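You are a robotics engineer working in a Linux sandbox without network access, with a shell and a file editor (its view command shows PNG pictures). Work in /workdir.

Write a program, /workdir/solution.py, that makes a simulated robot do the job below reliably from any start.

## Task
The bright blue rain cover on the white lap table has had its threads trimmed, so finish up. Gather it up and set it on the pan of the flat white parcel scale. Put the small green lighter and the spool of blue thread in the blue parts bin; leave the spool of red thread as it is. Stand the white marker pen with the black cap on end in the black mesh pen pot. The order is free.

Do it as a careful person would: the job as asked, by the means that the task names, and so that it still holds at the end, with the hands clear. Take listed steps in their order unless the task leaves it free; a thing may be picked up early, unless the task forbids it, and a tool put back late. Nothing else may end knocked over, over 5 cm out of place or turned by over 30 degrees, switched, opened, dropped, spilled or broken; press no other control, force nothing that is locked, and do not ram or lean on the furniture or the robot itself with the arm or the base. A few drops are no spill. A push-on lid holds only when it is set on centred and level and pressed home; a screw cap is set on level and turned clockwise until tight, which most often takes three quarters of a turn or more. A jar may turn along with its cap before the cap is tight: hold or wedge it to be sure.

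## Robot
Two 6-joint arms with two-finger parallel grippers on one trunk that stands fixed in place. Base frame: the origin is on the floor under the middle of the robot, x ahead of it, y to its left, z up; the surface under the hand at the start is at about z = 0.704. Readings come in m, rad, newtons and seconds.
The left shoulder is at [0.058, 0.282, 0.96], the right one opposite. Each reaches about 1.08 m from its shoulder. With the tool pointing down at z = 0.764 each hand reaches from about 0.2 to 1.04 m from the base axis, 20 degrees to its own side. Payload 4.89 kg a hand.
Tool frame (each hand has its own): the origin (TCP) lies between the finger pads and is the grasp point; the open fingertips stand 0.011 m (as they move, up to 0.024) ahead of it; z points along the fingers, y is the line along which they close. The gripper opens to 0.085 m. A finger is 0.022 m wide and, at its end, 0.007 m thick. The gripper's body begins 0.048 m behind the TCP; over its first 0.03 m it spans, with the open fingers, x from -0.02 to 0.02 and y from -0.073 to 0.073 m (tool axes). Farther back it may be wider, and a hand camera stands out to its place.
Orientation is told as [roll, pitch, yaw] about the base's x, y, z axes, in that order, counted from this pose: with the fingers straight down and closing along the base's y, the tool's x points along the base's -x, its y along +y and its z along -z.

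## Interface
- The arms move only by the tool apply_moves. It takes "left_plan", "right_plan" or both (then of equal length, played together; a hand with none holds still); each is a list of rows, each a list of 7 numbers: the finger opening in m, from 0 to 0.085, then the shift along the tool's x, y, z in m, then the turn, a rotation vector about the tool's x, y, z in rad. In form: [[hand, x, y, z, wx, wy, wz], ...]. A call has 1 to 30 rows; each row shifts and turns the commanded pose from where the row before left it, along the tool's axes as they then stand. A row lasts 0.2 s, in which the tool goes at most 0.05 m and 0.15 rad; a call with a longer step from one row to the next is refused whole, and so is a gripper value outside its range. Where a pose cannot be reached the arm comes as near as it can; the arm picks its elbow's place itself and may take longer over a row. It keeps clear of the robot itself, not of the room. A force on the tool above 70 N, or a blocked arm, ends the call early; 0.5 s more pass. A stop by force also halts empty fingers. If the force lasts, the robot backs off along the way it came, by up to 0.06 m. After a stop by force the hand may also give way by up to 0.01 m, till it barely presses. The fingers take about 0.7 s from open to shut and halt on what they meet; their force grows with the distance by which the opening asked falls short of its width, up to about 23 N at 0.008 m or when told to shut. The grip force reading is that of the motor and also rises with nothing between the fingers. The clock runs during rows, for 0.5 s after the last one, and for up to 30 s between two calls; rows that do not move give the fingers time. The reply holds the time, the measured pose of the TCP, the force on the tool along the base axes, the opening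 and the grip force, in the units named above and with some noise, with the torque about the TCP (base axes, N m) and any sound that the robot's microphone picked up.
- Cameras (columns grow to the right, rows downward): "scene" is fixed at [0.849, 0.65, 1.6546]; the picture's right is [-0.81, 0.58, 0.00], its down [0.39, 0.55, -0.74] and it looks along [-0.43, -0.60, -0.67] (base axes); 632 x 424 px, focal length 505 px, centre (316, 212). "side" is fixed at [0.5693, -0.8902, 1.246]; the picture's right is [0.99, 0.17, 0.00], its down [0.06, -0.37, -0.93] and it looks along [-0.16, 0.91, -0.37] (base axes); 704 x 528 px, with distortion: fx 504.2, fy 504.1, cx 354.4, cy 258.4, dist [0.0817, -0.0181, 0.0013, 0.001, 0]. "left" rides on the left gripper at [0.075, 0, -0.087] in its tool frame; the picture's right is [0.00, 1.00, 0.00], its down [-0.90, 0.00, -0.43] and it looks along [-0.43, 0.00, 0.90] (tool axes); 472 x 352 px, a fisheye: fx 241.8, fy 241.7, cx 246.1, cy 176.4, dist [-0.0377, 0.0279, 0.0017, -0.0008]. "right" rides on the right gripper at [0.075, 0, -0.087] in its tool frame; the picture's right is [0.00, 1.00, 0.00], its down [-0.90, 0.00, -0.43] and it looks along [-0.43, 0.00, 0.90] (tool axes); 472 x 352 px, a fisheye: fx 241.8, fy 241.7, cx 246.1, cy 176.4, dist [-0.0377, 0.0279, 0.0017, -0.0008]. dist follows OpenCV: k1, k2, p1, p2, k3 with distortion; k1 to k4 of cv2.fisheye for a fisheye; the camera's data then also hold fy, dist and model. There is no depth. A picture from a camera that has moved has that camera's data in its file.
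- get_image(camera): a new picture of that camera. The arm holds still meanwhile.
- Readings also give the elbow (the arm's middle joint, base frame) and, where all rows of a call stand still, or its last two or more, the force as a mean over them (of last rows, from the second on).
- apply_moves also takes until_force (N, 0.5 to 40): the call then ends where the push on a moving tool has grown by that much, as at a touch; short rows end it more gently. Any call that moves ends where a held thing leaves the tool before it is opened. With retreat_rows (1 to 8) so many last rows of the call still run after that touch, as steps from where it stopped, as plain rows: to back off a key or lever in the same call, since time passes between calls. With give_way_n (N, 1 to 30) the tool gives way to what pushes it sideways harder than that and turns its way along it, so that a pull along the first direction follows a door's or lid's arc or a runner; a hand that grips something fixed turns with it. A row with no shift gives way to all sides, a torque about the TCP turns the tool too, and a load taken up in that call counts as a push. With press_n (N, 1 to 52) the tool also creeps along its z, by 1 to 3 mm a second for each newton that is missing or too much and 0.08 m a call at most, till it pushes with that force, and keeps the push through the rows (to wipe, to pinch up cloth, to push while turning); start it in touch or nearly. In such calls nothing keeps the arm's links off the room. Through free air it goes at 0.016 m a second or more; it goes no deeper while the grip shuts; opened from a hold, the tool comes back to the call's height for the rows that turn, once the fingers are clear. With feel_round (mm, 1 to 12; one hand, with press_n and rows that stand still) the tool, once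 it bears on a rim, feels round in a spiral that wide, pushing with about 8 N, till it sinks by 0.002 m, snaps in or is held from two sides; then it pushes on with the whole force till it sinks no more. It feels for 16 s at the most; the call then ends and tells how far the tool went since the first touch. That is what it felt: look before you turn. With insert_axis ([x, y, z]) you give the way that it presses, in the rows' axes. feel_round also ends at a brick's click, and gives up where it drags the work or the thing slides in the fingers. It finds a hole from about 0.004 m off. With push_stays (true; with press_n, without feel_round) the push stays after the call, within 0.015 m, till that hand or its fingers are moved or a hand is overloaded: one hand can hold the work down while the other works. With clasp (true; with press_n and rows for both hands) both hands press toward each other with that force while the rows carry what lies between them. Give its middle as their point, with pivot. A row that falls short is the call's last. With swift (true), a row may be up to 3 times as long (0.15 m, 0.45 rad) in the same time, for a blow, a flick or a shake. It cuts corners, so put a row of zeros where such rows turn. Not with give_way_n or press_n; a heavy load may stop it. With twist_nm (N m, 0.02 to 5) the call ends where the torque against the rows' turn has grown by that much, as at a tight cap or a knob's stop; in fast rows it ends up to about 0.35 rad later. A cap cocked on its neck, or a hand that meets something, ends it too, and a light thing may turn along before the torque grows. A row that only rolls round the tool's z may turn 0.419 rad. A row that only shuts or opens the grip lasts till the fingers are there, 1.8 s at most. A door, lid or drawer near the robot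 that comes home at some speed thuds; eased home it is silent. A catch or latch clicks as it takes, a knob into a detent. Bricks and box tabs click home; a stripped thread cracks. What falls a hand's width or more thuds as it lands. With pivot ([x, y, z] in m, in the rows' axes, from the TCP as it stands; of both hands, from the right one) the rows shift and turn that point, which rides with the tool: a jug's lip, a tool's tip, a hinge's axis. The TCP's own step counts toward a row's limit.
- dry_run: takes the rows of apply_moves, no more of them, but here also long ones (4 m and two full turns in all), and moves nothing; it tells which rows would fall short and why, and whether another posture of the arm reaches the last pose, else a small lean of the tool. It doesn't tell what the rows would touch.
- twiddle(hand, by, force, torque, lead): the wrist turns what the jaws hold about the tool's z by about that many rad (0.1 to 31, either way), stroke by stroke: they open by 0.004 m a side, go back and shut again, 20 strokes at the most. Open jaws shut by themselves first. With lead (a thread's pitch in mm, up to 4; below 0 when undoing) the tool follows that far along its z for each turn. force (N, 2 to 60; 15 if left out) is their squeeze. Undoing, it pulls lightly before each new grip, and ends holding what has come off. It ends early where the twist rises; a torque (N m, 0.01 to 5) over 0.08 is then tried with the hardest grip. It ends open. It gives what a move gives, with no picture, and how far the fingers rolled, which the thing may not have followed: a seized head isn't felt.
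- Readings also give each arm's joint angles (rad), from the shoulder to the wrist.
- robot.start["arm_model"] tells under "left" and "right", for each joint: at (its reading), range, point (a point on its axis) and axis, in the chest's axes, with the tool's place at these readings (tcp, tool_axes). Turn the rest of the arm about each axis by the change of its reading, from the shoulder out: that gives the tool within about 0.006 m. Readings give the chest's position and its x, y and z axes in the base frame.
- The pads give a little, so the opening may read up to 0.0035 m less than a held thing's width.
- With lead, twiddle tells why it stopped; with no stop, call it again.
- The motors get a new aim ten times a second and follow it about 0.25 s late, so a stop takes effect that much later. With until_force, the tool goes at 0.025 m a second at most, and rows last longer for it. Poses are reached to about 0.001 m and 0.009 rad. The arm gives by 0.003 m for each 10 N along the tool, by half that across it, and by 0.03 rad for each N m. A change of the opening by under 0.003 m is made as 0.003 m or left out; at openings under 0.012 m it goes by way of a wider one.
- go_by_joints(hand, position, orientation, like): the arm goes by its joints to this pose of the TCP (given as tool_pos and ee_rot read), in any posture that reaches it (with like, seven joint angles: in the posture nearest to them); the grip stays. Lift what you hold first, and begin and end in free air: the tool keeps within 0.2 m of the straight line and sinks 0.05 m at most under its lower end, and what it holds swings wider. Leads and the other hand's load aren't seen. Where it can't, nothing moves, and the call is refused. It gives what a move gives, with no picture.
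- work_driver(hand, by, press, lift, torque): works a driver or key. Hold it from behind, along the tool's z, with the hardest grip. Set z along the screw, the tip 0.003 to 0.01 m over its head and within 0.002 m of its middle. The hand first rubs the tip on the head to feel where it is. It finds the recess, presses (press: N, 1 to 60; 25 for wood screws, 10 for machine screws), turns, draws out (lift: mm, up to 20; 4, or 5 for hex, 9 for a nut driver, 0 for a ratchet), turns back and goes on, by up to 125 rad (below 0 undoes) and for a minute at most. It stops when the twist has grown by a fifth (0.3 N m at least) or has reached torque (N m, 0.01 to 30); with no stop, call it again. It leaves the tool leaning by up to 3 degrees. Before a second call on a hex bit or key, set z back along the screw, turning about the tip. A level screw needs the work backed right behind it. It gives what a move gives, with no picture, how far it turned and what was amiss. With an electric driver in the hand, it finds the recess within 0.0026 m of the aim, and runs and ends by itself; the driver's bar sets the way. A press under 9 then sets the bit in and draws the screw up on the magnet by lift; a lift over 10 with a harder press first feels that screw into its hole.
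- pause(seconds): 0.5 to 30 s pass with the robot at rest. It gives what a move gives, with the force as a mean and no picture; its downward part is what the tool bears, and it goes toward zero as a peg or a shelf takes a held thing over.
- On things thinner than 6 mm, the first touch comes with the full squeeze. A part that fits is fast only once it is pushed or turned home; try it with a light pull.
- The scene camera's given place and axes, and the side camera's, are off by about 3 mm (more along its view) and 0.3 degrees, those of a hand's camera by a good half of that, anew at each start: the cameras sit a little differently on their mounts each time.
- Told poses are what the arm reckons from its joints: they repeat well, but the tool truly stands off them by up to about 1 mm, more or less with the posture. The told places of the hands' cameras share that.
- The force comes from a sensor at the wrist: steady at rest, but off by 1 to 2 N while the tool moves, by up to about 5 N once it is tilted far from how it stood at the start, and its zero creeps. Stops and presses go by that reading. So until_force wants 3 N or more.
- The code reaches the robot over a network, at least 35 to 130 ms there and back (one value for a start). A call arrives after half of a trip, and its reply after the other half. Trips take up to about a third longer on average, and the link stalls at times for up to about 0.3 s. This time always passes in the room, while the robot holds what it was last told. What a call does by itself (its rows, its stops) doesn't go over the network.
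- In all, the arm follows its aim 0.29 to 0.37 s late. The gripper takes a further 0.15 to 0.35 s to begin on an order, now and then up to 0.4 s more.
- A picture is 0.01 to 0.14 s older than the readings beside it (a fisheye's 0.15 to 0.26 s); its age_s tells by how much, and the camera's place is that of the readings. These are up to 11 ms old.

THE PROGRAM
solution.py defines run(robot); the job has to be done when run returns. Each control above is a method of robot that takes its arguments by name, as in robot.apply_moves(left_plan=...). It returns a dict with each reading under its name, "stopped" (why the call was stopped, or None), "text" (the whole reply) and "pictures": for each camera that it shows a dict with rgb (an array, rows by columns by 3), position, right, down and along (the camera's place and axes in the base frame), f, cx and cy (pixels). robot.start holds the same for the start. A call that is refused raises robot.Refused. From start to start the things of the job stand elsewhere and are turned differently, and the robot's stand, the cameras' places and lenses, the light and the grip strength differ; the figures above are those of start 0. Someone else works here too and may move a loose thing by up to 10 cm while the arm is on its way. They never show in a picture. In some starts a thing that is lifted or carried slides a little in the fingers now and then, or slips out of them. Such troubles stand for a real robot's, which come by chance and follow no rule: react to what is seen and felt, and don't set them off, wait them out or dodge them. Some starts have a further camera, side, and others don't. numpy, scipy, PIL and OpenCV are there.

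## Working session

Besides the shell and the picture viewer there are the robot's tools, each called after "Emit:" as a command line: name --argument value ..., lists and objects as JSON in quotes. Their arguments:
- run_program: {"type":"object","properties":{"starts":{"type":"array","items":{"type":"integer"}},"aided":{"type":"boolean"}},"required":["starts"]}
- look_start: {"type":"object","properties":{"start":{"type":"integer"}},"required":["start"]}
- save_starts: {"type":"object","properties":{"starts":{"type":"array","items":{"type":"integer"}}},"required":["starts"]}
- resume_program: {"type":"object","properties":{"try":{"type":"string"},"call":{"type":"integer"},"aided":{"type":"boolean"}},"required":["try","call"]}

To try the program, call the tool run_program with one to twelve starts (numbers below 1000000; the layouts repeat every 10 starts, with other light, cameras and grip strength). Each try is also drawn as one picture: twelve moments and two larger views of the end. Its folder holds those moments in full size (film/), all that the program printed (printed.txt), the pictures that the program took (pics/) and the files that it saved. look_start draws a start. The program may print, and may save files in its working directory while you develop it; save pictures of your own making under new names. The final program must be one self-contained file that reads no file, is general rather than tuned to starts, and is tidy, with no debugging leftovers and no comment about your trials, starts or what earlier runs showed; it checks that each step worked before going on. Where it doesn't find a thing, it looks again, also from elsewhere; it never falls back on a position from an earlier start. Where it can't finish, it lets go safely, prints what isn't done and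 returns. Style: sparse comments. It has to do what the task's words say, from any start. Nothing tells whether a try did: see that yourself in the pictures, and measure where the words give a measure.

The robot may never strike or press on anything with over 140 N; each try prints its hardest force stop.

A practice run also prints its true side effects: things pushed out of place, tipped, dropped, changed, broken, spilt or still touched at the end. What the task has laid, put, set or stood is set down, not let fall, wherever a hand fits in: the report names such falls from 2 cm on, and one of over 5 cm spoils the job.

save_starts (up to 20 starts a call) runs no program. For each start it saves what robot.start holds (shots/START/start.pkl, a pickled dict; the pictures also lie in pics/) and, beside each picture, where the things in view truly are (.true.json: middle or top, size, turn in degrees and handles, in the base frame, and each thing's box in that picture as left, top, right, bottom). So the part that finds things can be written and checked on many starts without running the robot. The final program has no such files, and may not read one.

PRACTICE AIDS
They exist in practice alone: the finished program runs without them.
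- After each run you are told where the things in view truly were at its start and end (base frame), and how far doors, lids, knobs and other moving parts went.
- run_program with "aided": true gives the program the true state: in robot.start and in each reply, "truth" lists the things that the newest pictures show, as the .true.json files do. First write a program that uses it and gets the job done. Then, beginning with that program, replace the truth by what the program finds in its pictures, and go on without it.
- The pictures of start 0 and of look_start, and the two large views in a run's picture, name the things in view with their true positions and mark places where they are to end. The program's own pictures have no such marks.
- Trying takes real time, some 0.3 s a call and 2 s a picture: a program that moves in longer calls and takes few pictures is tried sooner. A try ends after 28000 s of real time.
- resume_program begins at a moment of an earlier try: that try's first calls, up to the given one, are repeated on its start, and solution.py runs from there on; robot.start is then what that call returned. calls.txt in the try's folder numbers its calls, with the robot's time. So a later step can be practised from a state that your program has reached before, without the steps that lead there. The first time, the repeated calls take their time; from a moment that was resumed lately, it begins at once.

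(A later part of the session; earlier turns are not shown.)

Emit:
run_program --starts '[110,111,112,113,114,115,116,117,118,119]' --aided true

```text
start 110: the program ran to its end; ended at 310 s after 176 calls; force stops 0; side effects: none; picture: runs/010_start110/film.png
truly, at the start (base frame, m): marker pen middle [0.442, -0.176, 0.709], turned -145.0 degrees; pen pot middle [0.363, -0.311, 0.749], turned 115.0 degrees; thread spool middle [0.29, 0.085, 0.721], turned 9.0 degrees; parts bin middle [0.324, 0.344, 0.762], turned 161.0 degrees; thread lighter middle [0.416, 0.15, 0.706], turned 51.0 degrees; bright blue rain cover middle [0.894, 0.033, 0.96], its own corners (two of the hem, then the upper outer ends) [[0.809, 0.119, 0.967], [0.803, -0.018, 0.959], [0.954, -0.12, 0.971], [0.999, 0.147, 0.959]], the middle of its top edge [0.983, 0.017, 0.953], 90% lying open; parcel scale pan top [0.388, -0.03, 0.718], turned -90.0 degrees; bottle cap middle [0.558, -0.458, 0.891], turned 110.0 degrees; lap table middle [0.852, -0.051, 0.931], turned -90.0 degrees
truly, at the end (base frame, m): marker pen middle [0.363, -0.326, 0.77], turned -81.0 degrees; pen pot middle [0.363, -0.311, 0.749], turned 115.0 degrees; thread spool middle [0.334, 0.381, 0.725], turned -41.0 degrees; parts bin middle [0.324, 0.344, 0.763], turned 161.0 degrees; thread lighter middle [0.291, 0.301, 0.71], turned 33.0 degrees; bright blue rain cover middle [0.386, -0.03, 0.744], its own corners (two of the hem, then the upper outer ends) [[0.414, 0.055, 0.734], [0.333, -0.004, 0.72], [0.307, -0.104, 0.722], [0.387, -0.075, 0.718]], the middle of its top edge [0.436, -0.105, 0.765], 40% lying open; parcel scale pan top [0.388, -0.03, 0.718], turned -90.0 degrees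; bottle cap middle [0.558, -0.458, 0.891], turned 110.0 degrees
truly, parts that move: parcel scale tare button slides from 0 (shut) to 2 (open) mm: -0 at the start, -0 to -0 on the way, -0 at the end; left folding leg turns from 0 (shut) to 96 (open) degrees: -0 at the start, -0 to -0 on the way, 0 at the end; right folding leg turns from 0 (shut) to 96 (open) degrees: -0 at the start, -0 to -0 on the way, -0 at the end
 1
   [100] TRUE thread spool: [0.334, 0.381, 0.735] -> [0.334, 0.381, 0.726] tilt 1
   [100] t=166.1 stop: stopped in row 4 (right hand): the force on the tool changed by as much as  [0.3328, 0.3807, 0.7377] [0.0, -0.3, 0.9] 0.0269
[102] t=167.8 /put_in_bin:spool/let_go [0.3328, 0.3807, 0.7377]
[108] t=181.3 /is_in_bin:spool/spot:bin bin [0.323, 0.341, 0.701] 70d s=0.95
[108] t=181.3 /is_in_bin:spool True
[112] t=189.3 /stand_marker/locate:pot/spot:pot pot [0.36, -0.312, 0.701] 0d s=0.78
[115] t=191.4 /stand_marker/pick:marker/locate:marker/spot:marker marker [0.442, -0.178, 0.701] -146d s=0.78
[117] t=196.7 /stand_marker/pick:marker/approach:marker/first_workable left p=[0.403, -0.205, 0.723] z=[0.16, 0.11, -0.98] x=[0.81, 0.55, 0.2] cost=6.7
[120] t=203.5 /stand_marker/pick:marker/approach:marker marker [0.442, -0.176, 0.701] -146d s=0.85
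   [122] t=208.2 stop: stopped in row 14 (left hand): the force on the tool changed by as much as  [0.4031, -0.2029, 0.7227] [-1.1, 0.0, 1.3] 0.0504
[125] t=212.6 /stand_marker/pick:marker w=0.0199
[128] t=217.0 /stand_marker/locate:pot/spot:pot pot [0.362, -0.31, 0.701] 0d s=0.78
[129] t=217.0 /stand_marker/first_workable left p=[0.36, -0.301, 0.825] z=[0.24, -0.91, -0.34] x=[-0.09, 0.33, -0.94] cost=1.8
   [132] t=227.5 stop: stopped in row 29 (left hand): the force on the tool changed by as much as  [0.3595, -0.3017, 0.8215] [-0.7, 0.8, -0.4] 0.0199
[134] t=229.2 /stand_marker/let_go [0.3595, -0.3017, 0.8215]
[142] t=245.5 /marker_stands/spot:pot pot [0.36, -0.31, 0.701] 0d s=0.63
[142] t=245.5 /marker_stands True
[145] t=248.4 /weigh_cover/locate:scale/spot:scale scale [0.37, -0.03, 0.701] -0d s=0.85
[145] t=248.4 /weigh_cover/pinch_cover/find_cover [0.896, 0.039, 0.964] n=1720
[147] t=253.7 /weigh_cover/pinch_cover/first_workable left p=[0.89, 0.04, 0.966] z=[0.29, -0.05, -0.96] x=[-0.94, 0.17, -0.3] cost=2.5
[150] t=258.3 /weigh_cover/pinch_cover/find_cover [0.9, 0.037, 0.964] n=1769
   [152] t=263.2 stop: stopped in row 13 (left hand): the force on the tool changed by as much as  [0.8822, 0.0412, 0.9651] [-0.4, 0.0, 1.2] 0.0851
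[163] t=282.6 /weigh_cover/spot:scale None
   [166] TRUE bright blue rain cover: [0.391, -0.03, 0.775] -> [0.381, -0.029, 0.746] tilt None
[168] t=293.7 /weigh_cover/let_go [0.3872, -0.0306, 0.7686]
   [169] TRUE bright blue rain cover: [0.38, -0.031, 0.745] -> [0.386, -0.03, 0.743] tilt None
DEV cover 0.010981645727977217 0.9723837209302325 688
[175] t=304.8 /cover_on_pan True
All done.

start 111: the program ran to its end; ended at 358 s after 195 calls; force stops 0; side effects: none; picture: runs/010_start111/film.png
truly, at the start (base frame, m): marker pen middle [0.38, -0.305, 0.709], turned -108.0 degrees; pen pot middle [0.272, -0.41, 0.749], turned -47.0 degrees; thread spool middle [0.49, 0.333, 0.721], turned 127.0 degrees; parts bin middle [0.326, 0.391, 0.762], turned 6.0 degrees; thread lighter middle [0.303, 0.174, 0.706], turned 90.0 degrees; bright blue rain cover middle [0.894, 0.033, 0.96], its own corners (two of the hem, then the upper outer ends) [[0.809, 0.119, 0.967], [0.803, -0.018, 0.959], [0.954, -0.12, 0.971], [0.999, 0.147, 0.959]], the middle of its top edge [0.983, 0.017, 0.953], 90% lying open; parcel scale pan top [0.388, -0.03, 0.718], turned -90.0 degrees; bottle cap middle [0.558, -0.458, 0.891], turned 110.0 degrees; USB charger middle [0.586, 0.545, 0.748], turned -95.0 degrees; mains cord middle [0.591, 0.306, 0.708]; USB connector middle [0.598, 0.422, 0.703], turned 90.0 degrees
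truly, at the end (base frame, m): marker pen middle [0.271, -0.408, 0.771], turned 130.0 degrees; pen pot middle [0.272, -0.41, 0.749], turned -47.0 degrees; thread spool middle [0.29, 0.434, 0.725], turned 14.0 degrees; parts bin middle [0.326, 0.391, 0.763], turned 6.0 degrees; thread lighter middle [0.314, 0.347, 0.71], turned 51.0 degrees; bright blue rain cover middle [0.373, -0.038, 0.748], its own corners (two of the hem, then the upper outer ends) [[0.326, 0.029, 0.726], [0.34, 0.011, 0.726], [0.331, -0.064, 0.718], [0.384, -0.088, 0.718]], the middle of its top edge [0.407, -0.092, 0.804], 31% lying open; parcel scale pan top [0.388, -0.03, 0.718], turned -90.0 degrees; bottle cap middle [0.558, -0.458, 0.891], turned 110.0 degrees
truly, parts that move: parcel scale tare button slides from 0 (shut) to 2 (open) mm: -0 at the start, -0 to -0 on the way, -0 at the end; long power strip switch turns from -11 (shut) to 11 (open) degrees: 11 at the start, 11 to 11 on the way, 11 at the end; left folding leg turns from 0 (shut) to 96 (open) degrees: -0 at the start, -0 to -0 on the way, 0 at the end; right folding leg turns from 0 (shut) to 96 (open) degrees: -0 at the start, -0 to -0 on the way, -0 at the end
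> [0.29, 0.434, 0.725] tilt 0
[123] t=231.0 /put_in_bin:spool/let_go [0.3046, 0.4264, 0.7396]
[129] t=244.3 /is_in_bin:spool/spot:bin bin [0.325, 0.392, 0.702] -83d s=0.97
[129] t=244.3 /is_in_bin:spool True
[133] t=254.0 /stand_marker/locate:pot/spot:pot pot [0.276, -0.408, 0.702] 0d s=0.84
[133] t=254.0 /stand_marker/locate:pot/refresh:pot/spot:red spool spool [0.403, -0.469, 0.702] 0d s=0.92
[136] t=257.1 /stand_marker/pick:marker/locate:marker/spot:marker marker [0.384, -0.301, 0.702] -110d s=0.80
[136] t=257.1 /stand_marker/pick:marker/locate:marker/refresh:marker/spot:pot None
[137] t=257.1 /stand_marker/pick:marker/approach:marker/first_workable right p=[0.401, -0.253, 0.725] z=[-0.16, -0.45, -0.88] x=[0.29, 0.83, -0.48] cost=3.8
[140] t=260.2 /stand_marker/pick:marker/approach:marker marker [0.384, -0.302, 0.702] -109d s=0.78
   [142] t=264.9 stop: stopped in row 14 (right hand): the force on the tool changed by as much as [0.3999, -0.2543, 0.7233] [0.5, 0.1, 1.0] 0.0509
[145] t=269.2 /stand_marker/pick:marker w=0.0168
[148] t=273.3 /stand_marker/locate:pot/spot:pot pot [0.272, -0.406, 0.702] 0d s=0.83
[149] t=273.3 /stand_marker/first_workable right p=[0.285, -0.419, 0.827] z=[-0.62, 0.62, -0.48] x=[-0.34, 0.34, 0.87] cost=0.5
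   [152] t=283.0 stop: stopped in row 28 (right hand): the force on the tool changed by as much as [0.2852, -0.4191, 0.8264] [-1.3, 0.5, 1.9] 0.0168
[154] t=284.6 /stand_marker/let_go [0.2852, -0.4192, 0.8264]
[161] t=292.3 /marker_stands/spot:pot pot [0.276, -0.406, 0.702] 0d s=0.69
[161] t=292.3 /marker_stands True
[164] t=299.2 /weigh_cover/locate:scale/spot:scale scale [0.367, -0.029, 0.702] -0d s=0.85
[164] t=299.2 /weigh_cover/pinch_cover/find_cover [0.898, 0.042, 0.964] n=1749
[166] t=304.4 /weigh_cover/pinch_cover/first_workable left p=[0.892, 0.043, 0.966] z=[0.29, -0.05, -0.96] x=[-0.94, 0.17, -0.3] cost=2.6
[169] t=309.0 /weigh_cover/pinch_cover/find_cover [0.902, 0.039, 0.964] n=1761
   [171] t=313.8 stop: stopped in row 13 (left hand): the force on the tool changed by as much as  [0.8835, 0.044, 0.9644] [0.0, -1.3, 0.4] 0.0852
[182] t=330.3 /weigh_cover/spot:scale None
   [185] TRUE bright blue rain cover: [0.383, -0.026, 0.776] -> [0.374, -0.031, 0.746] tilt None
[187] t=341.2 /weigh_cover/let_go [0.3851, -0.029, 0.7701]
   [188] TRUE bright blue rain cover: [0.375, -0.034, 0.745] -> [0.373, -0.038, 0.748] tilt None
DEV cover 0.01598519177528603 0.9869402985074627 536
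[194] t=352.2 /cover_on_pan True
All done.

start 112: the program ran to its end; ended at 437 s after 241 calls; force stops 0; side effects: none; picture: runs/010_start112/film.png
truly, at the start (base frame, m): marker pen middle [0.291, -0.248, 0.709], turned 121.0 degrees; pen pot middle [0.278, -0.386, 0.749], turned -44.0 degrees; thread spool middle [0.333, 0.101, 0.721], turned -167.0 degrees; parts bin middle [0.295, 0.328, 0.763], turned 53.0 degrees; thread lighter middle [0.256, 0.138, 0.706], turned -21.0 degrees; bright blue rain cover middle [0.844, -0.017, 0.96], its own corners (two of the hem, then the upper outer ends) [[0.759, 0.07, 0.967], [0.753, -0.068, 0.959], [0.904, -0.17, 0.971], [0.949, 0.097, 0.959]], the middle of its top edge [0.933, -0.033, 0.953], 90% lying open; parcel scale pan top [0.338, -0.08, 0.718], turned -90.0 degrees; bottle cap middle [0.508, -0.508, 0.891], turned 110.0 degrees; parcel scale tare button middle [0.234, -0.135, 0.719], slid to -0.0 (shut 0.0, open 0.002); parcel scale middle [0.32, -0.08, 0.709], turned -90.0 degrees; mains cord middle [0.541, 0.256, 0.708]; water bottle middle [0.508, -0.508, 0.799], turned 110.0 degrees; thread spool middle [0.35, -0.52, 0.721], turned -90.0 degrees; USB connector middle [0.548, 0.372, 0.703], turned 91.0 degrees; USB charger middle [0.536, 0.496, 0.748], turned -95.0 degrees; white extension plug middle [0.54, 0.538, 0.73], turned -95.0 degrees
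truly, at the end (base frame, m): marker pen middle [0.276, -0.391, 0.771], turned -114.0 degrees; pen pot middle [0.278, -0.386, 0.749], turned -44.0 degrees; thread spool middle [0.253, 0.361, 0.725], turned 157.0 degrees; parts bin middle [0.295, 0.328, 0.763], turned 53.0 degrees; thread lighter middle [0.319, 0.304, 0.71], turned -126.0 degrees; bright blue rain cover middle [0.35, -0.078, 0.744], its own corners (two of the hem, then the upper outer ends) [[0.265, -0.069, 0.724], [0.352, -0.146, 0.72], [0.361, -0.102, 0.718], [0.432, -0.077, 0.725]], the middle of its top edge [0.402, -0.053, 0.794], 33% lying open; parcel scale pan top [0.338, -0.08, 0.718], turned -90.0 degrees; bottle cap middle [0.508, -0.508, 0.891], turned 110.0 degrees
truly, parts that move: parcel scale tare button slides from 0 (shut) to 2 (open) mm: -0 at the start, -0 to -0 on the way, -0 at the end; left folding leg turns from 0 (shut) to 96 (open) degrees: -0 at the start, -0 to -0 on the way, 0 at the end; right folding leg turns from 0 (shut) to 96 (open) degrees: -0 at the start, -0 to -0 on the way, -0 at the end
ed by as much as  [0.2652, 0.3549, 0.7396] [0.3, -0.5, 0.9] 0.0272
   [167] TRUE thread spool: [0.261, 0.358, 0.729] -> [0.253, 0.361, 0.726] tilt 1
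[167] t=297.4 /put_in_bin:spool/let_go [0.2651, 0.3549, 0.7396]
[173] t=311.2 /is_in_bin:spool/spot:bin bin [0.295, 0.326, 0.703] -37d s=0.95
[173] t=311.2 /is_in_bin:spool True
[177] t=321.1 /stand_marker/locate:pot/spot:pot pot [0.28, -0.386, 0.703] 0d s=0.80
[180] t=323.2 /stand_marker/pick:marker/locate:marker/spot:marker marker [0.291, -0.249, 0.703] 120d s=0.85
[181] t=323.2 /stand_marker/pick:marker/approach:marker/first_workable right p=[0.264, -0.204, 0.726] z=[0.31, -0.52, -0.8] x=[0.4, -0.69, 0.61] cost=10.9
[185] t=334.6 /stand_marker/pick:marker/approach:marker marker [0.29, -0.249, 0.703] 122d s=0.85
   [187] t=339.4 stop: stopped in row 14 (right hand): the force on the tool changed by as much as [0.2625, -0.203, 0.7236] [-0.2, 0.4, 2.5] 0.0496
[190] t=343.9 /stand_marker/pick:marker w=0.02
[194] t=352.9 /stand_marker/locate:pot/spot:pot pot [0.28, -0.384, 0.703] 0d s=0.79
[195] t=352.9 /stand_marker/first_workable right p=[0.285, -0.367, 0.83] z=[-0.21, -0.77, -0.6] x=[0.16, 0.58, -0.8] cost=1.5
   [198] t=364.5 stop: stopped in row 30 (right hand): the force on the tool changed by as much as [0.2843, -0.3682, 0.8243] [-0.9, -1.0, 5.5] 0.0196
[200] t=366.3 /stand_marker/let_go [0.2842, -0.3682, 0.8243]
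[207] t=371.9 /marker_stands/spot:pot pot [0.282, -0.386, 0.703] 0d s=0.66
[207] t=371.9 /marker_stands True
[211] t=380.3 /weigh_cover/locate:scale/spot:scale scale [0.322, -0.079, 0.703] -0d s=0.86
[211] t=380.3 /weigh_cover/pinch_cover/find_cover [0.85, -0.01, 0.968] n=1692
[212] t=380.3 /weigh_cover/pinch_cover/first_workable right p=[0.846, -0.01, 0.969] z=[0.2, 0.0, -0.98] x=[-0.98, 0.0, -0.2] cost=2.2
[215] t=385.3 /weigh_cover/pinch_cover/find_cover [0.851, -0.011, 0.968] n=1720
   [217] t=390.4 stop: stopped in row 14 (right hand): the force on the tool changed by as much as [0.8405, -0.0097, 0.9643] [0.4, 0.4, 0.9] 0.0852
[228] t=409.8 /weigh_cover/spot:scale None
   [231] TRUE bright blue rain cover: [0.336, -0.081, 0.778] -> [0.341, -0.078, 0.743] tilt None
   [233] TRUE bright blue rain cover: [0.341, -0.078, 0.743] -> [0.346, -0.077, 0.741] tilt None
[233] t=421.1 /weigh_cover/let_go [0.3404, -0.08, 0.7708]
   [234] TRUE bright blue rain cover: [0.346, -0.077, 0.741] -> [0.35, -0.078, 0.744] tilt None
DEV cover 0.003631504128663356 1.0 541
[240] t=432.4 /cover_on_pan True
All done.

start 113: the program ran to its end; ended at 312 s after 181 calls; force stops 0; side effects: none; picture: runs/010_start113/film.png
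truly, at the start (base frame, m): marker pen middle [0.446, -0.174, 0.71], turned -8.0 degrees; pen pot middle [0.313, -0.485, 0.749], turned 1.0 degrees; thread spool middle [0.45, 0.206, 0.721], turned -176.0 degrees; parts bin middle [0.335, 0.388, 0.762], turned -61.0 degrees; thread lighter middle [0.299, 0.186, 0.706], turned 160.0 degrees; bright blue rain cover middle [0.894, 0.033, 0.96], its own corners (two of the hem, then the upper outer ends) [[0.809, 0.119, 0.967], [0.803, -0.018, 0.959], [0.954, -0.12, 0.971], [0.999, 0.147, 0.959]], the middle of its top edge [0.983, 0.017, 0.953], 90% lying open; parcel scale pan top [0.388, -0.03, 0.718], turned -90.0 degrees; bottle cap middle [0.558, -0.458, 0.891], turned 110.0 degrees; lap table middle [0.852, -0.051, 0.931], turned -90.0 degrees; mains cord middle [0.591, 0.306, 0.708]
truly, at the end (base frame, m): marker pen middle [0.318, -0.499, 0.769], turned -77.0 degrees; pen pot middle [0.313, -0.485, 0.749], turned 1.0 degrees; thread spool middle [0.368, 0.407, 0.725], turned -162.0 degrees; parts bin middle [0.335, 0.388, 0.763], turned -61.0 degrees; thread lighter middle [0.287, 0.356, 0.71], turned -106.0 degrees; bright blue rain cover middle [0.386, -0.026, 0.745], its own corners (two of the hem, then the upper outer ends) [[0.429, 0.034, 0.744], [0.434, -0.002, 0.74], [0.423, 0.005, 0.718], [0.391, -0.065, 0.718]], the middle of its top edge [0.308, -0.033, 0.733], 36% lying open; parcel scale pan top [0.388, -0.03, 0.718], turned -90.0 degrees; bottle cap middle [0.558, -0.458, 0.891], turned 110.0 degrees
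truly, parts that move: parcel scale tare button slides from 0 (shut) to 2 (open) mm: -0 at the start, -0 to -0 on the way, -0 at the end; left folding leg turns from 0 (shut) to 96 (open) degrees: -0 at the start, -0 to -0 on the way, -0 at the end; right folding leg turns from 0 (shut) to 96 (open) degrees: -0 at the start, -0 to -0 on the way, -0 at the end
.2 /put_in_bin:spool/let_go [0.3688, 0.409, 0.7374]
[108] t=175.3 /is_in_bin:spool/spot:bin bin [0.334, 0.39, 0.7] -151d s=0.96
[108] t=175.3 /is_in_bin:spool True
[112] t=184.4 /stand_marker/locate:pot/spot:pot pot [0.314, -0.484, 0.7] 0d s=0.79
[115] t=190.7 /stand_marker/pick:marker/locate:marker/spot:marker None
[115] t=190.7 /stand_marker/pick:marker/locate:marker/spot:marker None
[118] t=194.9 /stand_marker/pick:marker/locate:marker/spot:marker marker [0.445, -0.172, 0.7] -9d s=0.83
[120] t=199.6 /stand_marker/pick:marker/approach:marker/first_workable left p=[0.492, -0.18, 0.722] z=[-0.2, 0.03, -0.98] x=[-0.97, 0.16, 0.2] cost=5.6
[123] t=206.0 /stand_marker/pick:marker/approach:marker marker [0.446, -0.172, 0.7] -8d s=0.79
   [125] t=210.4 stop: stopped in row 13 (left hand): the force on the tool changed by as much as  [0.4938, -0.1787, 0.7226] [-0.3, 0.1, 1.6] 0.0504
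[128] t=214.7 /stand_marker/pick:marker w=0.02
[131] t=217.9 /stand_marker/locate:pot/spot:pot pot [0.316, -0.48, 0.7] 0d s=0.74
[132] t=217.9 /stand_marker/first_workable left p=[0.314, -0.471, 0.824] z=[0.24, -0.91, -0.35] x=[-0.09, 0.33, -0.94] cost=1.8
   [135] t=227.5 stop: stopped in row 29 (left hand): the force on the tool changed by as much as  [0.3135, -0.4722, 0.8212] [-1.1, 0.8, -0.8] 0.02
   [137] TRUE marker pen: [0.315, -0.482, 0.772] -> [0.318, -0.499, 0.769] tilt 68
[137] t=229.1 /stand_marker/let_go [0.3135, -0.4722, 0.8213]
[146] t=245.9 /marker_stands/spot:pot pot [0.314, -0.484, 0.7] 0d s=0.64
[146] t=245.9 /marker_stands True
[150] t=253.8 /weigh_cover/locate:scale/spot:scale scale [0.37, -0.031, 0.7] -0d s=0.85
[150] t=253.8 /weigh_cover/pinch_cover/find_cover [0.898, 0.04, 0.964] n=1733
[151] t=253.8 /weigh_cover/pinch_cover/first_workable right p=[0.885, 0.045, 0.968] z=[0.67, -0.25, -0.7] x=[0.65, -0.24, 0.72] cost=7.7
[154] t=260.3 /weigh_cover/pinch_cover/find_cover [0.902, 0.039, 0.964] n=1784
   [156] t=264.6 stop: stopped in row 11 (right hand): the force on the tool changed by as much as [0.864, 0.053, 0.9666] [1.0, 0.8, 0.9] 0.0852
[168] t=286.1 /weigh_cover/spot:scale scale [0.368, -0.038, 0.7] -1d s=0.68
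   [171] TRUE bright blue rain cover: [0.396, -0.029, 0.774] -> [0.392, -0.019, 0.745] tilt None
[173] t=296.7 /weigh_cover/let_go [0.3881, -0.0302, 0.7673]
   [174] TRUE bright blue rain cover: [0.395, -0.018, 0.744] -> [0.386, -0.026, 0.745] tilt None
DEV cover 0.004997941649980925 0.9912152269399708 683
[180] t=307.3 /cover_on_pan True
All done.

start 114: the program ran to its end; ended at 269 s after 169 calls; force stops 0; side effects: none; picture: runs/010_start114/film.png
truly, at the start (base frame, m): marker pen middle [0.359, -0.058, 0.709], turned -100.0 degrees; pen pot middle [0.359, -0.216, 0.749], turned 153.0 degrees; thread spool middle [0.675, 0.373, 0.721], turned -43.0 degrees; parts bin middle [0.873, 0.337, 0.762], turned -38.0 degrees; thread lighter middle [0.685, 0.254, 0.706], turned -152.0 degrees; bright blue rain cover middle [0.938, -0.255, 0.96], its own corners (two of the hem, then the upper outer ends) [[0.939, -0.134, 0.967], [0.838, -0.227, 0.959], [0.872, -0.406, 0.971], [1.093, -0.249, 0.959]], the middle of its top edge [0.99, -0.33, 0.953], 90% lying open; parcel scale pan top [0.536, 0.058, 0.718], turned -135.0 degrees; bottle cap middle [0.354, -0.365, 0.891], turned 65.0 degrees; lap table middle [0.849, -0.285, 0.931], turned -135.0 degrees; water bottle middle [0.354, -0.365, 0.799], turned 65.0 degrees
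truly, at the end (base frame, m): marker pen middle [0.363, -0.215, 0.771], turned -81.0 degrees; pen pot middle [0.359, -0.216, 0.749], turned 153.0 degrees; thread spool middle [0.872, 0.361, 0.725], turned -91.0 degrees; parts bin middle [0.873, 0.337, 0.763], turned -38.0 degrees; thread lighter middle [0.847, 0.309, 0.71], turned 171.0 degrees; bright blue rain cover middle [0.538, 0.055, 0.747], its own corners (two of the hem, then the upper outer ends) [[0.464, 0.086, 0.734], [0.509, -0.013, 0.731], [0.525, 0.007, 0.718], [0.609, 0.031, 0.724]], the middle of its top edge [0.613, 0.086, 0.772], 34% lying open; parcel scale pan top [0.536, 0.058, 0.718], turned -135.0 degrees; scouring sponge middle [0.792, -0.507, 0.963]
truly, parts that move: parcel scale tare button slides from 0 (shut) to 2 (open) mm: -0 at the start, -0 to -0 on the way, -0 at the end; right folding leg turns from 0 (shut) to 96 (open) degrees: -0 at the start, -0 to -0 on the way, -0 at the end; left folding leg turns from 0 (shut) to 96 (open) degrees: -0 at the start, -0 to -0 on the way, 0 at the end
n:spool/let_go [0.8673, 0.3611, 0.7385]
[102] t=142.4 /is_in_bin:spool/spot:bin bin [0.871, 0.335, 0.704] -128d s=0.97
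[102] t=142.4 /is_in_bin:spool True
[106] t=150.6 /stand_marker/locate:pot/spot:pot pot [0.356, -0.216, 0.704] 0d s=0.76
[106] t=150.6 /stand_marker/locate:pot/refresh:pot/spot:marker marker [0.359, -0.06, 0.704] -101d s=0.80
[109] t=154.5 /stand_marker/pick:marker/locate:marker/spot:marker marker [0.358, -0.061, 0.704] -101d s=0.81
[111] t=160.2 /stand_marker/pick:marker/approach:marker/first_workable left p=[0.368, -0.009, 0.727] z=[-0.11, -0.59, -0.8] x=[-0.15, -0.78, 0.61] cost=4.3
[114] t=166.0 /stand_marker/pick:marker/approach:marker marker [0.362, -0.057, 0.704] -100d s=0.80
   [116] t=170.8 stop: stopped in row 14 (left hand): the force on the tool changed by as much as  [0.3724, -0.0054, 0.7234] [-1.7, 0.6, 2.0] 0.0496
[119] t=175.4 /stand_marker/pick:marker w=0.0166
[122] t=181.8 /stand_marker/locate:pot/spot:pot pot [0.36, -0.214, 0.704] 0d s=0.72
[122] t=181.8 /stand_marker/locate:pot/refresh:pot/spot:red spool spool [0.236, -0.26, 0.704] 0d s=0.87
[123] t=181.8 /stand_marker/first_workable left p=[0.355, -0.197, 0.831] z=[0.21, -0.77, -0.6] x=[-0.16, 0.58, -0.8] cost=0.4
   [126] t=192.1 stop: stopped in row 30 (left hand): the force on the tool changed by as much as  [0.3555, -0.1979, 0.8257] [-1.9, 0.1, 3.7] 0.0166
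[128] t=194.0 /stand_marker/let_go [0.3554, -0.1979, 0.8257]
[136] t=210.0 /marker_stands/spot:pot pot [0.358, -0.216, 0.704] 0d s=0.72
[136] t=210.0 /marker_stands True
[139] t=213.5 /weigh_cover/locate:scale/spot:scale scale [0.523, 0.07, 0.704] -45d s=0.82
[139] t=213.5 /weigh_cover/pinch_cover/find_cover [0.943, -0.254, 0.967] n=1736
[140] t=213.5 /weigh_cover/pinch_cover/first_workable right p=[0.938, -0.25, 0.969] z=[0.23, -0.19, -0.96] x=[-0.73, 0.61, -0.3] cost=3.3
[143] t=218.4 /weigh_cover/pinch_cover/find_cover [0.947, -0.256, 0.967] n=1745
   [145] t=223.8 stop: stopped in row 14 (right hand): the force on the tool changed by as much as [0.9324, -0.2452, 0.9639] [-0.3, 1.4, 1.3] 0.0851
[156] t=241.3 /weigh_cover/spot:scale scale [0.522, 0.073, 0.704] -45d s=0.71
   [159] TRUE bright blue rain cover: [0.537, 0.06, 0.777] -> [0.533, 0.053, 0.746] tilt None
   [161] TRUE bright blue rain cover: [0.533, 0.053, 0.746] -> [0.539, 0.055, 0.745] tilt None
[161] t=252.6 /weigh_cover/let_go [0.5345, 0.0568, 0.7712]
DEV cover 0.009033782558361972 0.9609756097560975 615
[168] t=263.7 /cover_on_pan True
All done.

start 115: the program ran to its end; ended at 259 s after 169 calls; force stops 0; side effects: none; picture: runs/010_start115/film.png
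truly, at the start (base frame, m): marker pen middle [0.32, -0.011, 0.709], turned 54.0 degrees; pen pot middle [0.355, -0.132, 0.749], turned 169.0 degrees; thread spool middle [0.615, 0.325, 0.721], turned -142.0 degrees; parts bin middle [0.818, 0.402, 0.762], turned 158.0 degrees; thread lighter middle [0.556, 0.273, 0.706], turned 72.0 degrees; bright blue rain cover middle [0.938, -0.255, 0.96], its own corners (two of the hem, then the upper outer ends) [[0.939, -0.134, 0.967], [0.838, -0.227, 0.959], [0.872, -0.406, 0.971], [1.093, -0.249, 0.959]], the middle of its top edge [0.99, -0.33, 0.953], 90% lying open; parcel scale pan top [0.536, 0.058, 0.718], turned -135.0 degrees; bottle cap middle [0.354, -0.365, 0.891], turned 65.0 degrees; lap table middle [0.849, -0.285, 0.931], turned -135.0 degrees
truly, at the end (base frame, m): marker pen middle [0.353, -0.13, 0.771], turned -71.0 degrees; pen pot middle [0.355, -0.132, 0.749], turned 169.0 degrees; thread spool middle [0.817, 0.349, 0.725], turned -44.0 degrees; parts bin middle [0.818, 0.402, 0.763], turned 158.0 degrees; thread lighter middle [0.823, 0.446, 0.71], turned -67.0 degrees; bright blue rain cover middle [0.533, 0.045, 0.748], its own corners (two of the hem, then the upper outer ends) [[0.462, 0.075, 0.734], [0.491, -0.012, 0.748], [0.514, -0.028, 0.72], [0.614, 0.028, 0.718]], the middle of its top edge [0.602, 0.056, 0.778], 33% lying open; parcel scale pan top [0.536, 0.058, 0.718], turned -135.0 degrees; scouring sponge middle [0.792, -0.507, 0.963]
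truly, parts that move: parcel scale tare button slides from 0 (shut) to 2 (open) mm: -0 at the start, -0 to -0 on the way, -0 at the end; left folding leg turns from 0 (shut) to 96 (open) degrees: -0 at the start, -0 to -0 on the way, 0 at the end; right folding leg turns from 0 (shut) to 96 (open) degrees: -0 at the start, -0 to -0 on the way, -0 at the end
7394] [0.7, -1.3, 1.4] 0.0272
   [98] TRUE thread spool: [0.813, 0.359, 0.728] -> [0.817, 0.349, 0.725] tilt 0
[98] t=136.4 /put_in_bin:spool/let_go [0.813, 0.3616, 0.7394]
[102] t=142.8 /is_in_bin:spool/spot:bin bin [0.816, 0.402, 0.699] 68d s=0.95
[102] t=142.8 /is_in_bin:spool True
[106] t=150.8 /stand_marker/locate:pot/spot:pot pot [0.354, -0.134, 0.699] 0d s=0.80
[109] t=154.6 /stand_marker/pick:marker/locate:marker/spot:marker marker [0.32, -0.01, 0.699] 53d s=0.83
[111] t=160.2 /stand_marker/pick:marker/approach:marker/first_workable left p=[0.352, 0.032, 0.722] z=[-0.36, -0.48, -0.8] x=[-0.48, -0.64, 0.61] cost=2.8
[114] t=165.8 /stand_marker/pick:marker/approach:marker marker [0.319, -0.012, 0.699] 54d s=0.77
   [116] t=170.0 stop: stopped in row 13 (left hand): the force on the tool changed by as much as  [0.3506, 0.0315, 0.7232] [1.1, -1.9, 2.0] 0.0507
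[119] t=174.1 /stand_marker/pick:marker w=0.0201
[122] t=179.1 /stand_marker/locate:pot/spot:pot pot [0.354, -0.13, 0.699] 0d s=0.79
[122] t=179.1 /stand_marker/locate:pot/refresh:pot/spot:red spool spool [0.233, -0.262, 0.699] 0d s=0.81
[123] t=179.1 /stand_marker/first_workable left p=[0.349, -0.113, 0.826] z=[0.21, -0.77, -0.61] x=[-0.16, 0.59, -0.8] cost=0.7
   [126] t=188.9 stop: stopped in row 30 (left hand): the force on the tool changed by as much as  [0.3491, -0.1131, 0.8225] [1.8, -3.1, 1.3] 0.0201
[128] t=190.4 /stand_marker/let_go [0.3491, -0.1131, 0.8225]
[136] t=205.5 /marker_stands/spot:pot pot [0.354, -0.134, 0.699] 0d s=0.72
[136] t=205.5 /marker_stands True
[139] t=208.2 /weigh_cover/locate:scale/spot:scale scale [0.525, 0.069, 0.699] -45d s=0.82
[139] t=208.2 /weigh_cover/pinch_cover/find_cover [0.95, -0.258, 0.96] n=1722
[140] t=208.2 /weigh_cover/pinch_cover/first_workable right p=[0.945, -0.254, 0.962] z=[0.23, -0.19, -0.96] x=[-0.73, 0.61, -0.3] cost=3.4
[143] t=212.6 /weigh_cover/pinch_cover/find_cover [0.949, -0.261, 0.96] n=1840
   [145] t=217.1 stop: stopped in row 11 (right hand): the force on the tool changed by as much as [0.9385, -0.2484, 0.9647] [0.1, 0.0, 1.4] 0.0853
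[156] t=232.8 /weigh_cover/spot:scale scale [0.526, 0.071, 0.699] -44d s=0.69
   [159] TRUE bright blue rain cover: [0.531, 0.056, 0.773] -> [0.53, 0.043, 0.747] tilt None
[161] t=243.3 /weigh_cover/let_go [0.5382, 0.0559, 0.7678]
   [162] TRUE bright blue rain cover: [0.53, 0.043, 0.745] -> [0.533, 0.045, 0.748] tilt None
DEV cover 0.0171686514880029 1.0 557
[168] t=253.6 /cover_on_pan True
All done.

start 116: the program ran to its end; ended at 303 s after 180 calls; force stops 0; side effects: none; picture: runs/010_start116/film.png
truly, at the start (base frame, m): marker pen middle [0.332, -0.239, 0.709], turned -14.0 degrees; pen pot middle [0.284, -0.337, 0.749], turned 84.0 degrees; thread spool middle [0.368, 0.072, 0.721], turned 168.0 degrees; parts bin middle [0.333, 0.387, 0.762], turned 65.0 degrees; thread lighter middle [0.367, 0.209, 0.706], turned 133.0 degrees; bright blue rain cover middle [0.844, -0.017, 0.96], its own corners (two of the hem, then the upper outer ends) [[0.759, 0.07, 0.967], [0.753, -0.068, 0.959], [0.904, -0.17, 0.971], [0.949, 0.097, 0.959]], the middle of its top edge [0.933, -0.033, 0.953], 90% lying open; parcel scale pan top [0.338, -0.08, 0.718], turned -90.0 degrees; lap table middle [0.802, -0.101, 0.931], turned -90.0 degrees
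truly, at the end (base frame, m): marker pen middle [0.286, -0.337, 0.771], turned -86.0 degrees; pen pot middle [0.284, -0.337, 0.749], turned 84.0 degrees; thread spool middle [0.314, 0.396, 0.725], turned -113.0 degrees; parts bin middle [0.333, 0.387, 0.763], turned 65.0 degrees; thread lighter middle [0.363, 0.356, 0.71], turned 65.0 degrees; bright blue rain cover middle [0.345, -0.08, 0.746], its own corners (two of the hem, then the upper outer ends) [[0.265, -0.069, 0.723], [0.314, -0.135, 0.729], [0.367, -0.125, 0.719], [0.422, -0.077, 0.718]], the middle of its top edge [0.412, -0.032, 0.77], 31% lying open; parcel scale pan top [0.338, -0.08, 0.718], turned -90.0 degrees; bottle cap middle [0.508, -0.508, 0.891], turned 110.0 degrees
truly, parts that move: parcel scale tare button slides from 0 (shut) to 2 (open) mm: -0 at the start, -0 to -0 on the way, -0 at the end; left folding leg turns from 0 (shut) to 96 (open) degrees: -0 at the start, -0 to -0 on the way, 0 at the end; right folding leg turns from 0 (shut) to 96 (open) degrees: -0 at the start, -0 to -0 on the way, -0 at the end
: stopped in row 4 (right hand): the force on the tool changed by as much as  [0.3144, 0.3955, 0.7372] [-0.3, -0.2, 0.9] 0.0272
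[106] t=164.3 /put_in_bin:spool/let_go [0.3144, 0.3955, 0.7371]
[112] t=177.4 /is_in_bin:spool/spot:bin bin [0.334, 0.388, 0.701] -25d s=0.97
[112] t=177.4 /is_in_bin:spool True
[116] t=185.2 /stand_marker/locate:pot/spot:pot pot [0.284, -0.336, 0.701] 0d s=0.82
[119] t=189.9 /stand_marker/pick:marker/locate:marker/spot:marker marker [0.333, -0.238, 0.701] -14d s=0.85
[121] t=195.2 /stand_marker/pick:marker/approach:marker/first_workable left p=[0.381, -0.25, 0.724] z=[-0.33, 0.08, -0.94] x=[-0.91, 0.23, 0.34] cost=3.8
[124] t=202.1 /stand_marker/pick:marker/approach:marker marker [0.334, -0.238, 0.701] -15d s=0.71
   [126] t=206.7 stop: stopped in row 14 (left hand): the force on the tool changed by as much as  [0.3812, -0.2504, 0.7236] [-0.4, 0.1, 2.7] 0.0503
[129] t=211.0 /stand_marker/pick:marker w=0.0201
[132] t=213.9 /stand_marker/locate:pot/spot:pot pot [0.288, -0.336, 0.701] 0d s=0.83
[133] t=213.9 /stand_marker/first_workable left p=[0.288, -0.318, 0.825] z=[-0.0, -0.94, -0.34] x=[0.0, 0.34, -0.94] cost=0.6
   [136] t=224.6 stop: stopped in row 30 (left hand): the force on the tool changed by as much as  [0.2877, -0.3173, 0.8226] [-0.1, 3.4, 2.3] 0.0201
[138] t=226.2 /stand_marker/let_go [0.2877, -0.3173, 0.8226]
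[147] t=241.7 /marker_stands/spot:pot pot [0.288, -0.336, 0.701] 0d s=0.65
[147] t=241.7 /marker_stands True
[150] t=248.5 /weigh_cover/locate:scale/spot:scale scale [0.321, -0.079, 0.701] -0d s=0.86
[150] t=248.5 /weigh_cover/pinch_cover/find_cover [0.85, -0.009, 0.964] n=1701
[151] t=248.5 /weigh_cover/pinch_cover/first_workable right p=[0.846, -0.009, 0.965] z=[0.2, 0.0, -0.98] x=[-0.98, 0.0, -0.2] cost=2.1
[154] t=253.2 /weigh_cover/pinch_cover/find_cover [0.852, -0.01, 0.964] n=1758
   [156] t=258.0 stop: stopped in row 13 (right hand): the force on the tool changed by as much as [0.8398, -0.008, 0.9639] [0.3, -0.3, 0.8] 0.0852
[167] t=276.9 /weigh_cover/spot:scale None
   [170] TRUE bright blue rain cover: [0.335, -0.082, 0.775] -> [0.338, -0.088, 0.745] tilt None
   [172] TRUE bright blue rain cover: [0.338, -0.088, 0.746] -> [0.342, -0.091, 0.745] tilt None
[172] t=287.6 /weigh_cover/let_go [0.3383, -0.0787, 0.7696]
   [173] TRUE bright blue rain cover: [0.342, -0.091, 0.745] -> [0.345, -0.08, 0.746] tilt None
DEV cover 0.01633322746573487 0.9761029411764706 544
[179] t=298.4 /cover_on_pan True
All done.

start 117: the program ran to its end; ended at 540 s after 317 calls; force stops 0; side effects: none; picture: runs/010_start117/film.png
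truly, at the start (base frame, m): marker pen middle [0.277, -0.141, 0.709], turned 76.0 degrees; pen pot middle [0.477, -0.153, 0.749], turned -103.0 degrees; thread spool middle [0.749, 0.348, 0.721], turned 37.0 degrees; parts bin middle [0.934, 0.401, 0.762], turned 169.0 degrees; thread lighter middle [0.815, 0.119, 0.706], turned 45.0 degrees; bright blue rain cover middle [1.009, -0.255, 0.96], its own corners (two of the hem, then the upper outer ends) [[1.01, -0.134, 0.967], [0.909, -0.227, 0.959], [0.943, -0.405, 0.971], [1.164, -0.249, 0.959]], the middle of its top edge [1.061, -0.33, 0.953], 90% lying open; parcel scale pan top [0.607, 0.058, 0.718], turned -135.0 degrees; bottle cap middle [0.424, -0.365, 0.891], turned 65.0 degrees; parcel scale tare button middle [0.494, 0.093, 0.719], slid to -0.0 (shut 0.0, open 0.002); parcel scale middle [0.594, 0.071, 0.709], turned -135.0 degrees
truly, at the end (base frame, m): marker pen middle [0.423, -0.115, 0.708], turned 13.0 degrees; pen pot middle [0.477, -0.153, 0.749], turned -103.0 degrees; thread spool middle [0.927, 0.361, 0.725], turned -34.0 degrees; parts bin middle [0.934, 0.401, 0.763], turned 169.0 degrees; thread lighter middle [0.931, 0.447, 0.71], turned -55.0 degrees; bright blue rain cover middle [0.608, 0.042, 0.747], its own corners (two of the hem, then the upper outer ends) [[0.526, 0.067, 0.743], [0.607, -0.014, 0.738], [0.555, -0.008, 0.721], [0.657, 0.046, 0.718]], the middle of its top edge [0.68, 0.017, 0.759], 33% lying open; parcel scale pan top [0.607, 0.058, 0.718], turned -135.0 degrees; scouring sponge middle [0.863, -0.507, 0.963]
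truly, parts that move: parcel scale tare button slides from 0 (shut) to 2 (open) mm: -0 at the start, -0 to -0 on the way, -0 at the end; left folding leg turns from 0 (shut) to 96 (open) degrees: -0 at the start, -0 to -0 on the way, 0 at the end; long power strip switch turns from -11 (shut) to 11 (open) degrees: 11 at the start, 11 to 11 on the way, 11 at the end; right folding leg turns from 0 (shut) to 96 (open) degrees: -0 at the start, -0 to -0 on the way, -0 at the end
he tool changed by as much as  [0.3369, -0.1345, 0.7224] [0.2, -0.6, 1.3] 0.0503
Retreating: the fingers missed the marker
[260] t=434.7 /marker_stands/spot:pot pot [0.478, -0.154, 0.702] 0d s=0.74
[263] t=437.6 /marker_stands/spot:pot pot [0.478, -0.154, 0.702] 0d s=0.75
[263] t=437.6 /marker_stands False
[266] t=439.4 /stand_marker/locate:pot/spot:pot pot [0.478, -0.154, 0.702] 0d s=0.73
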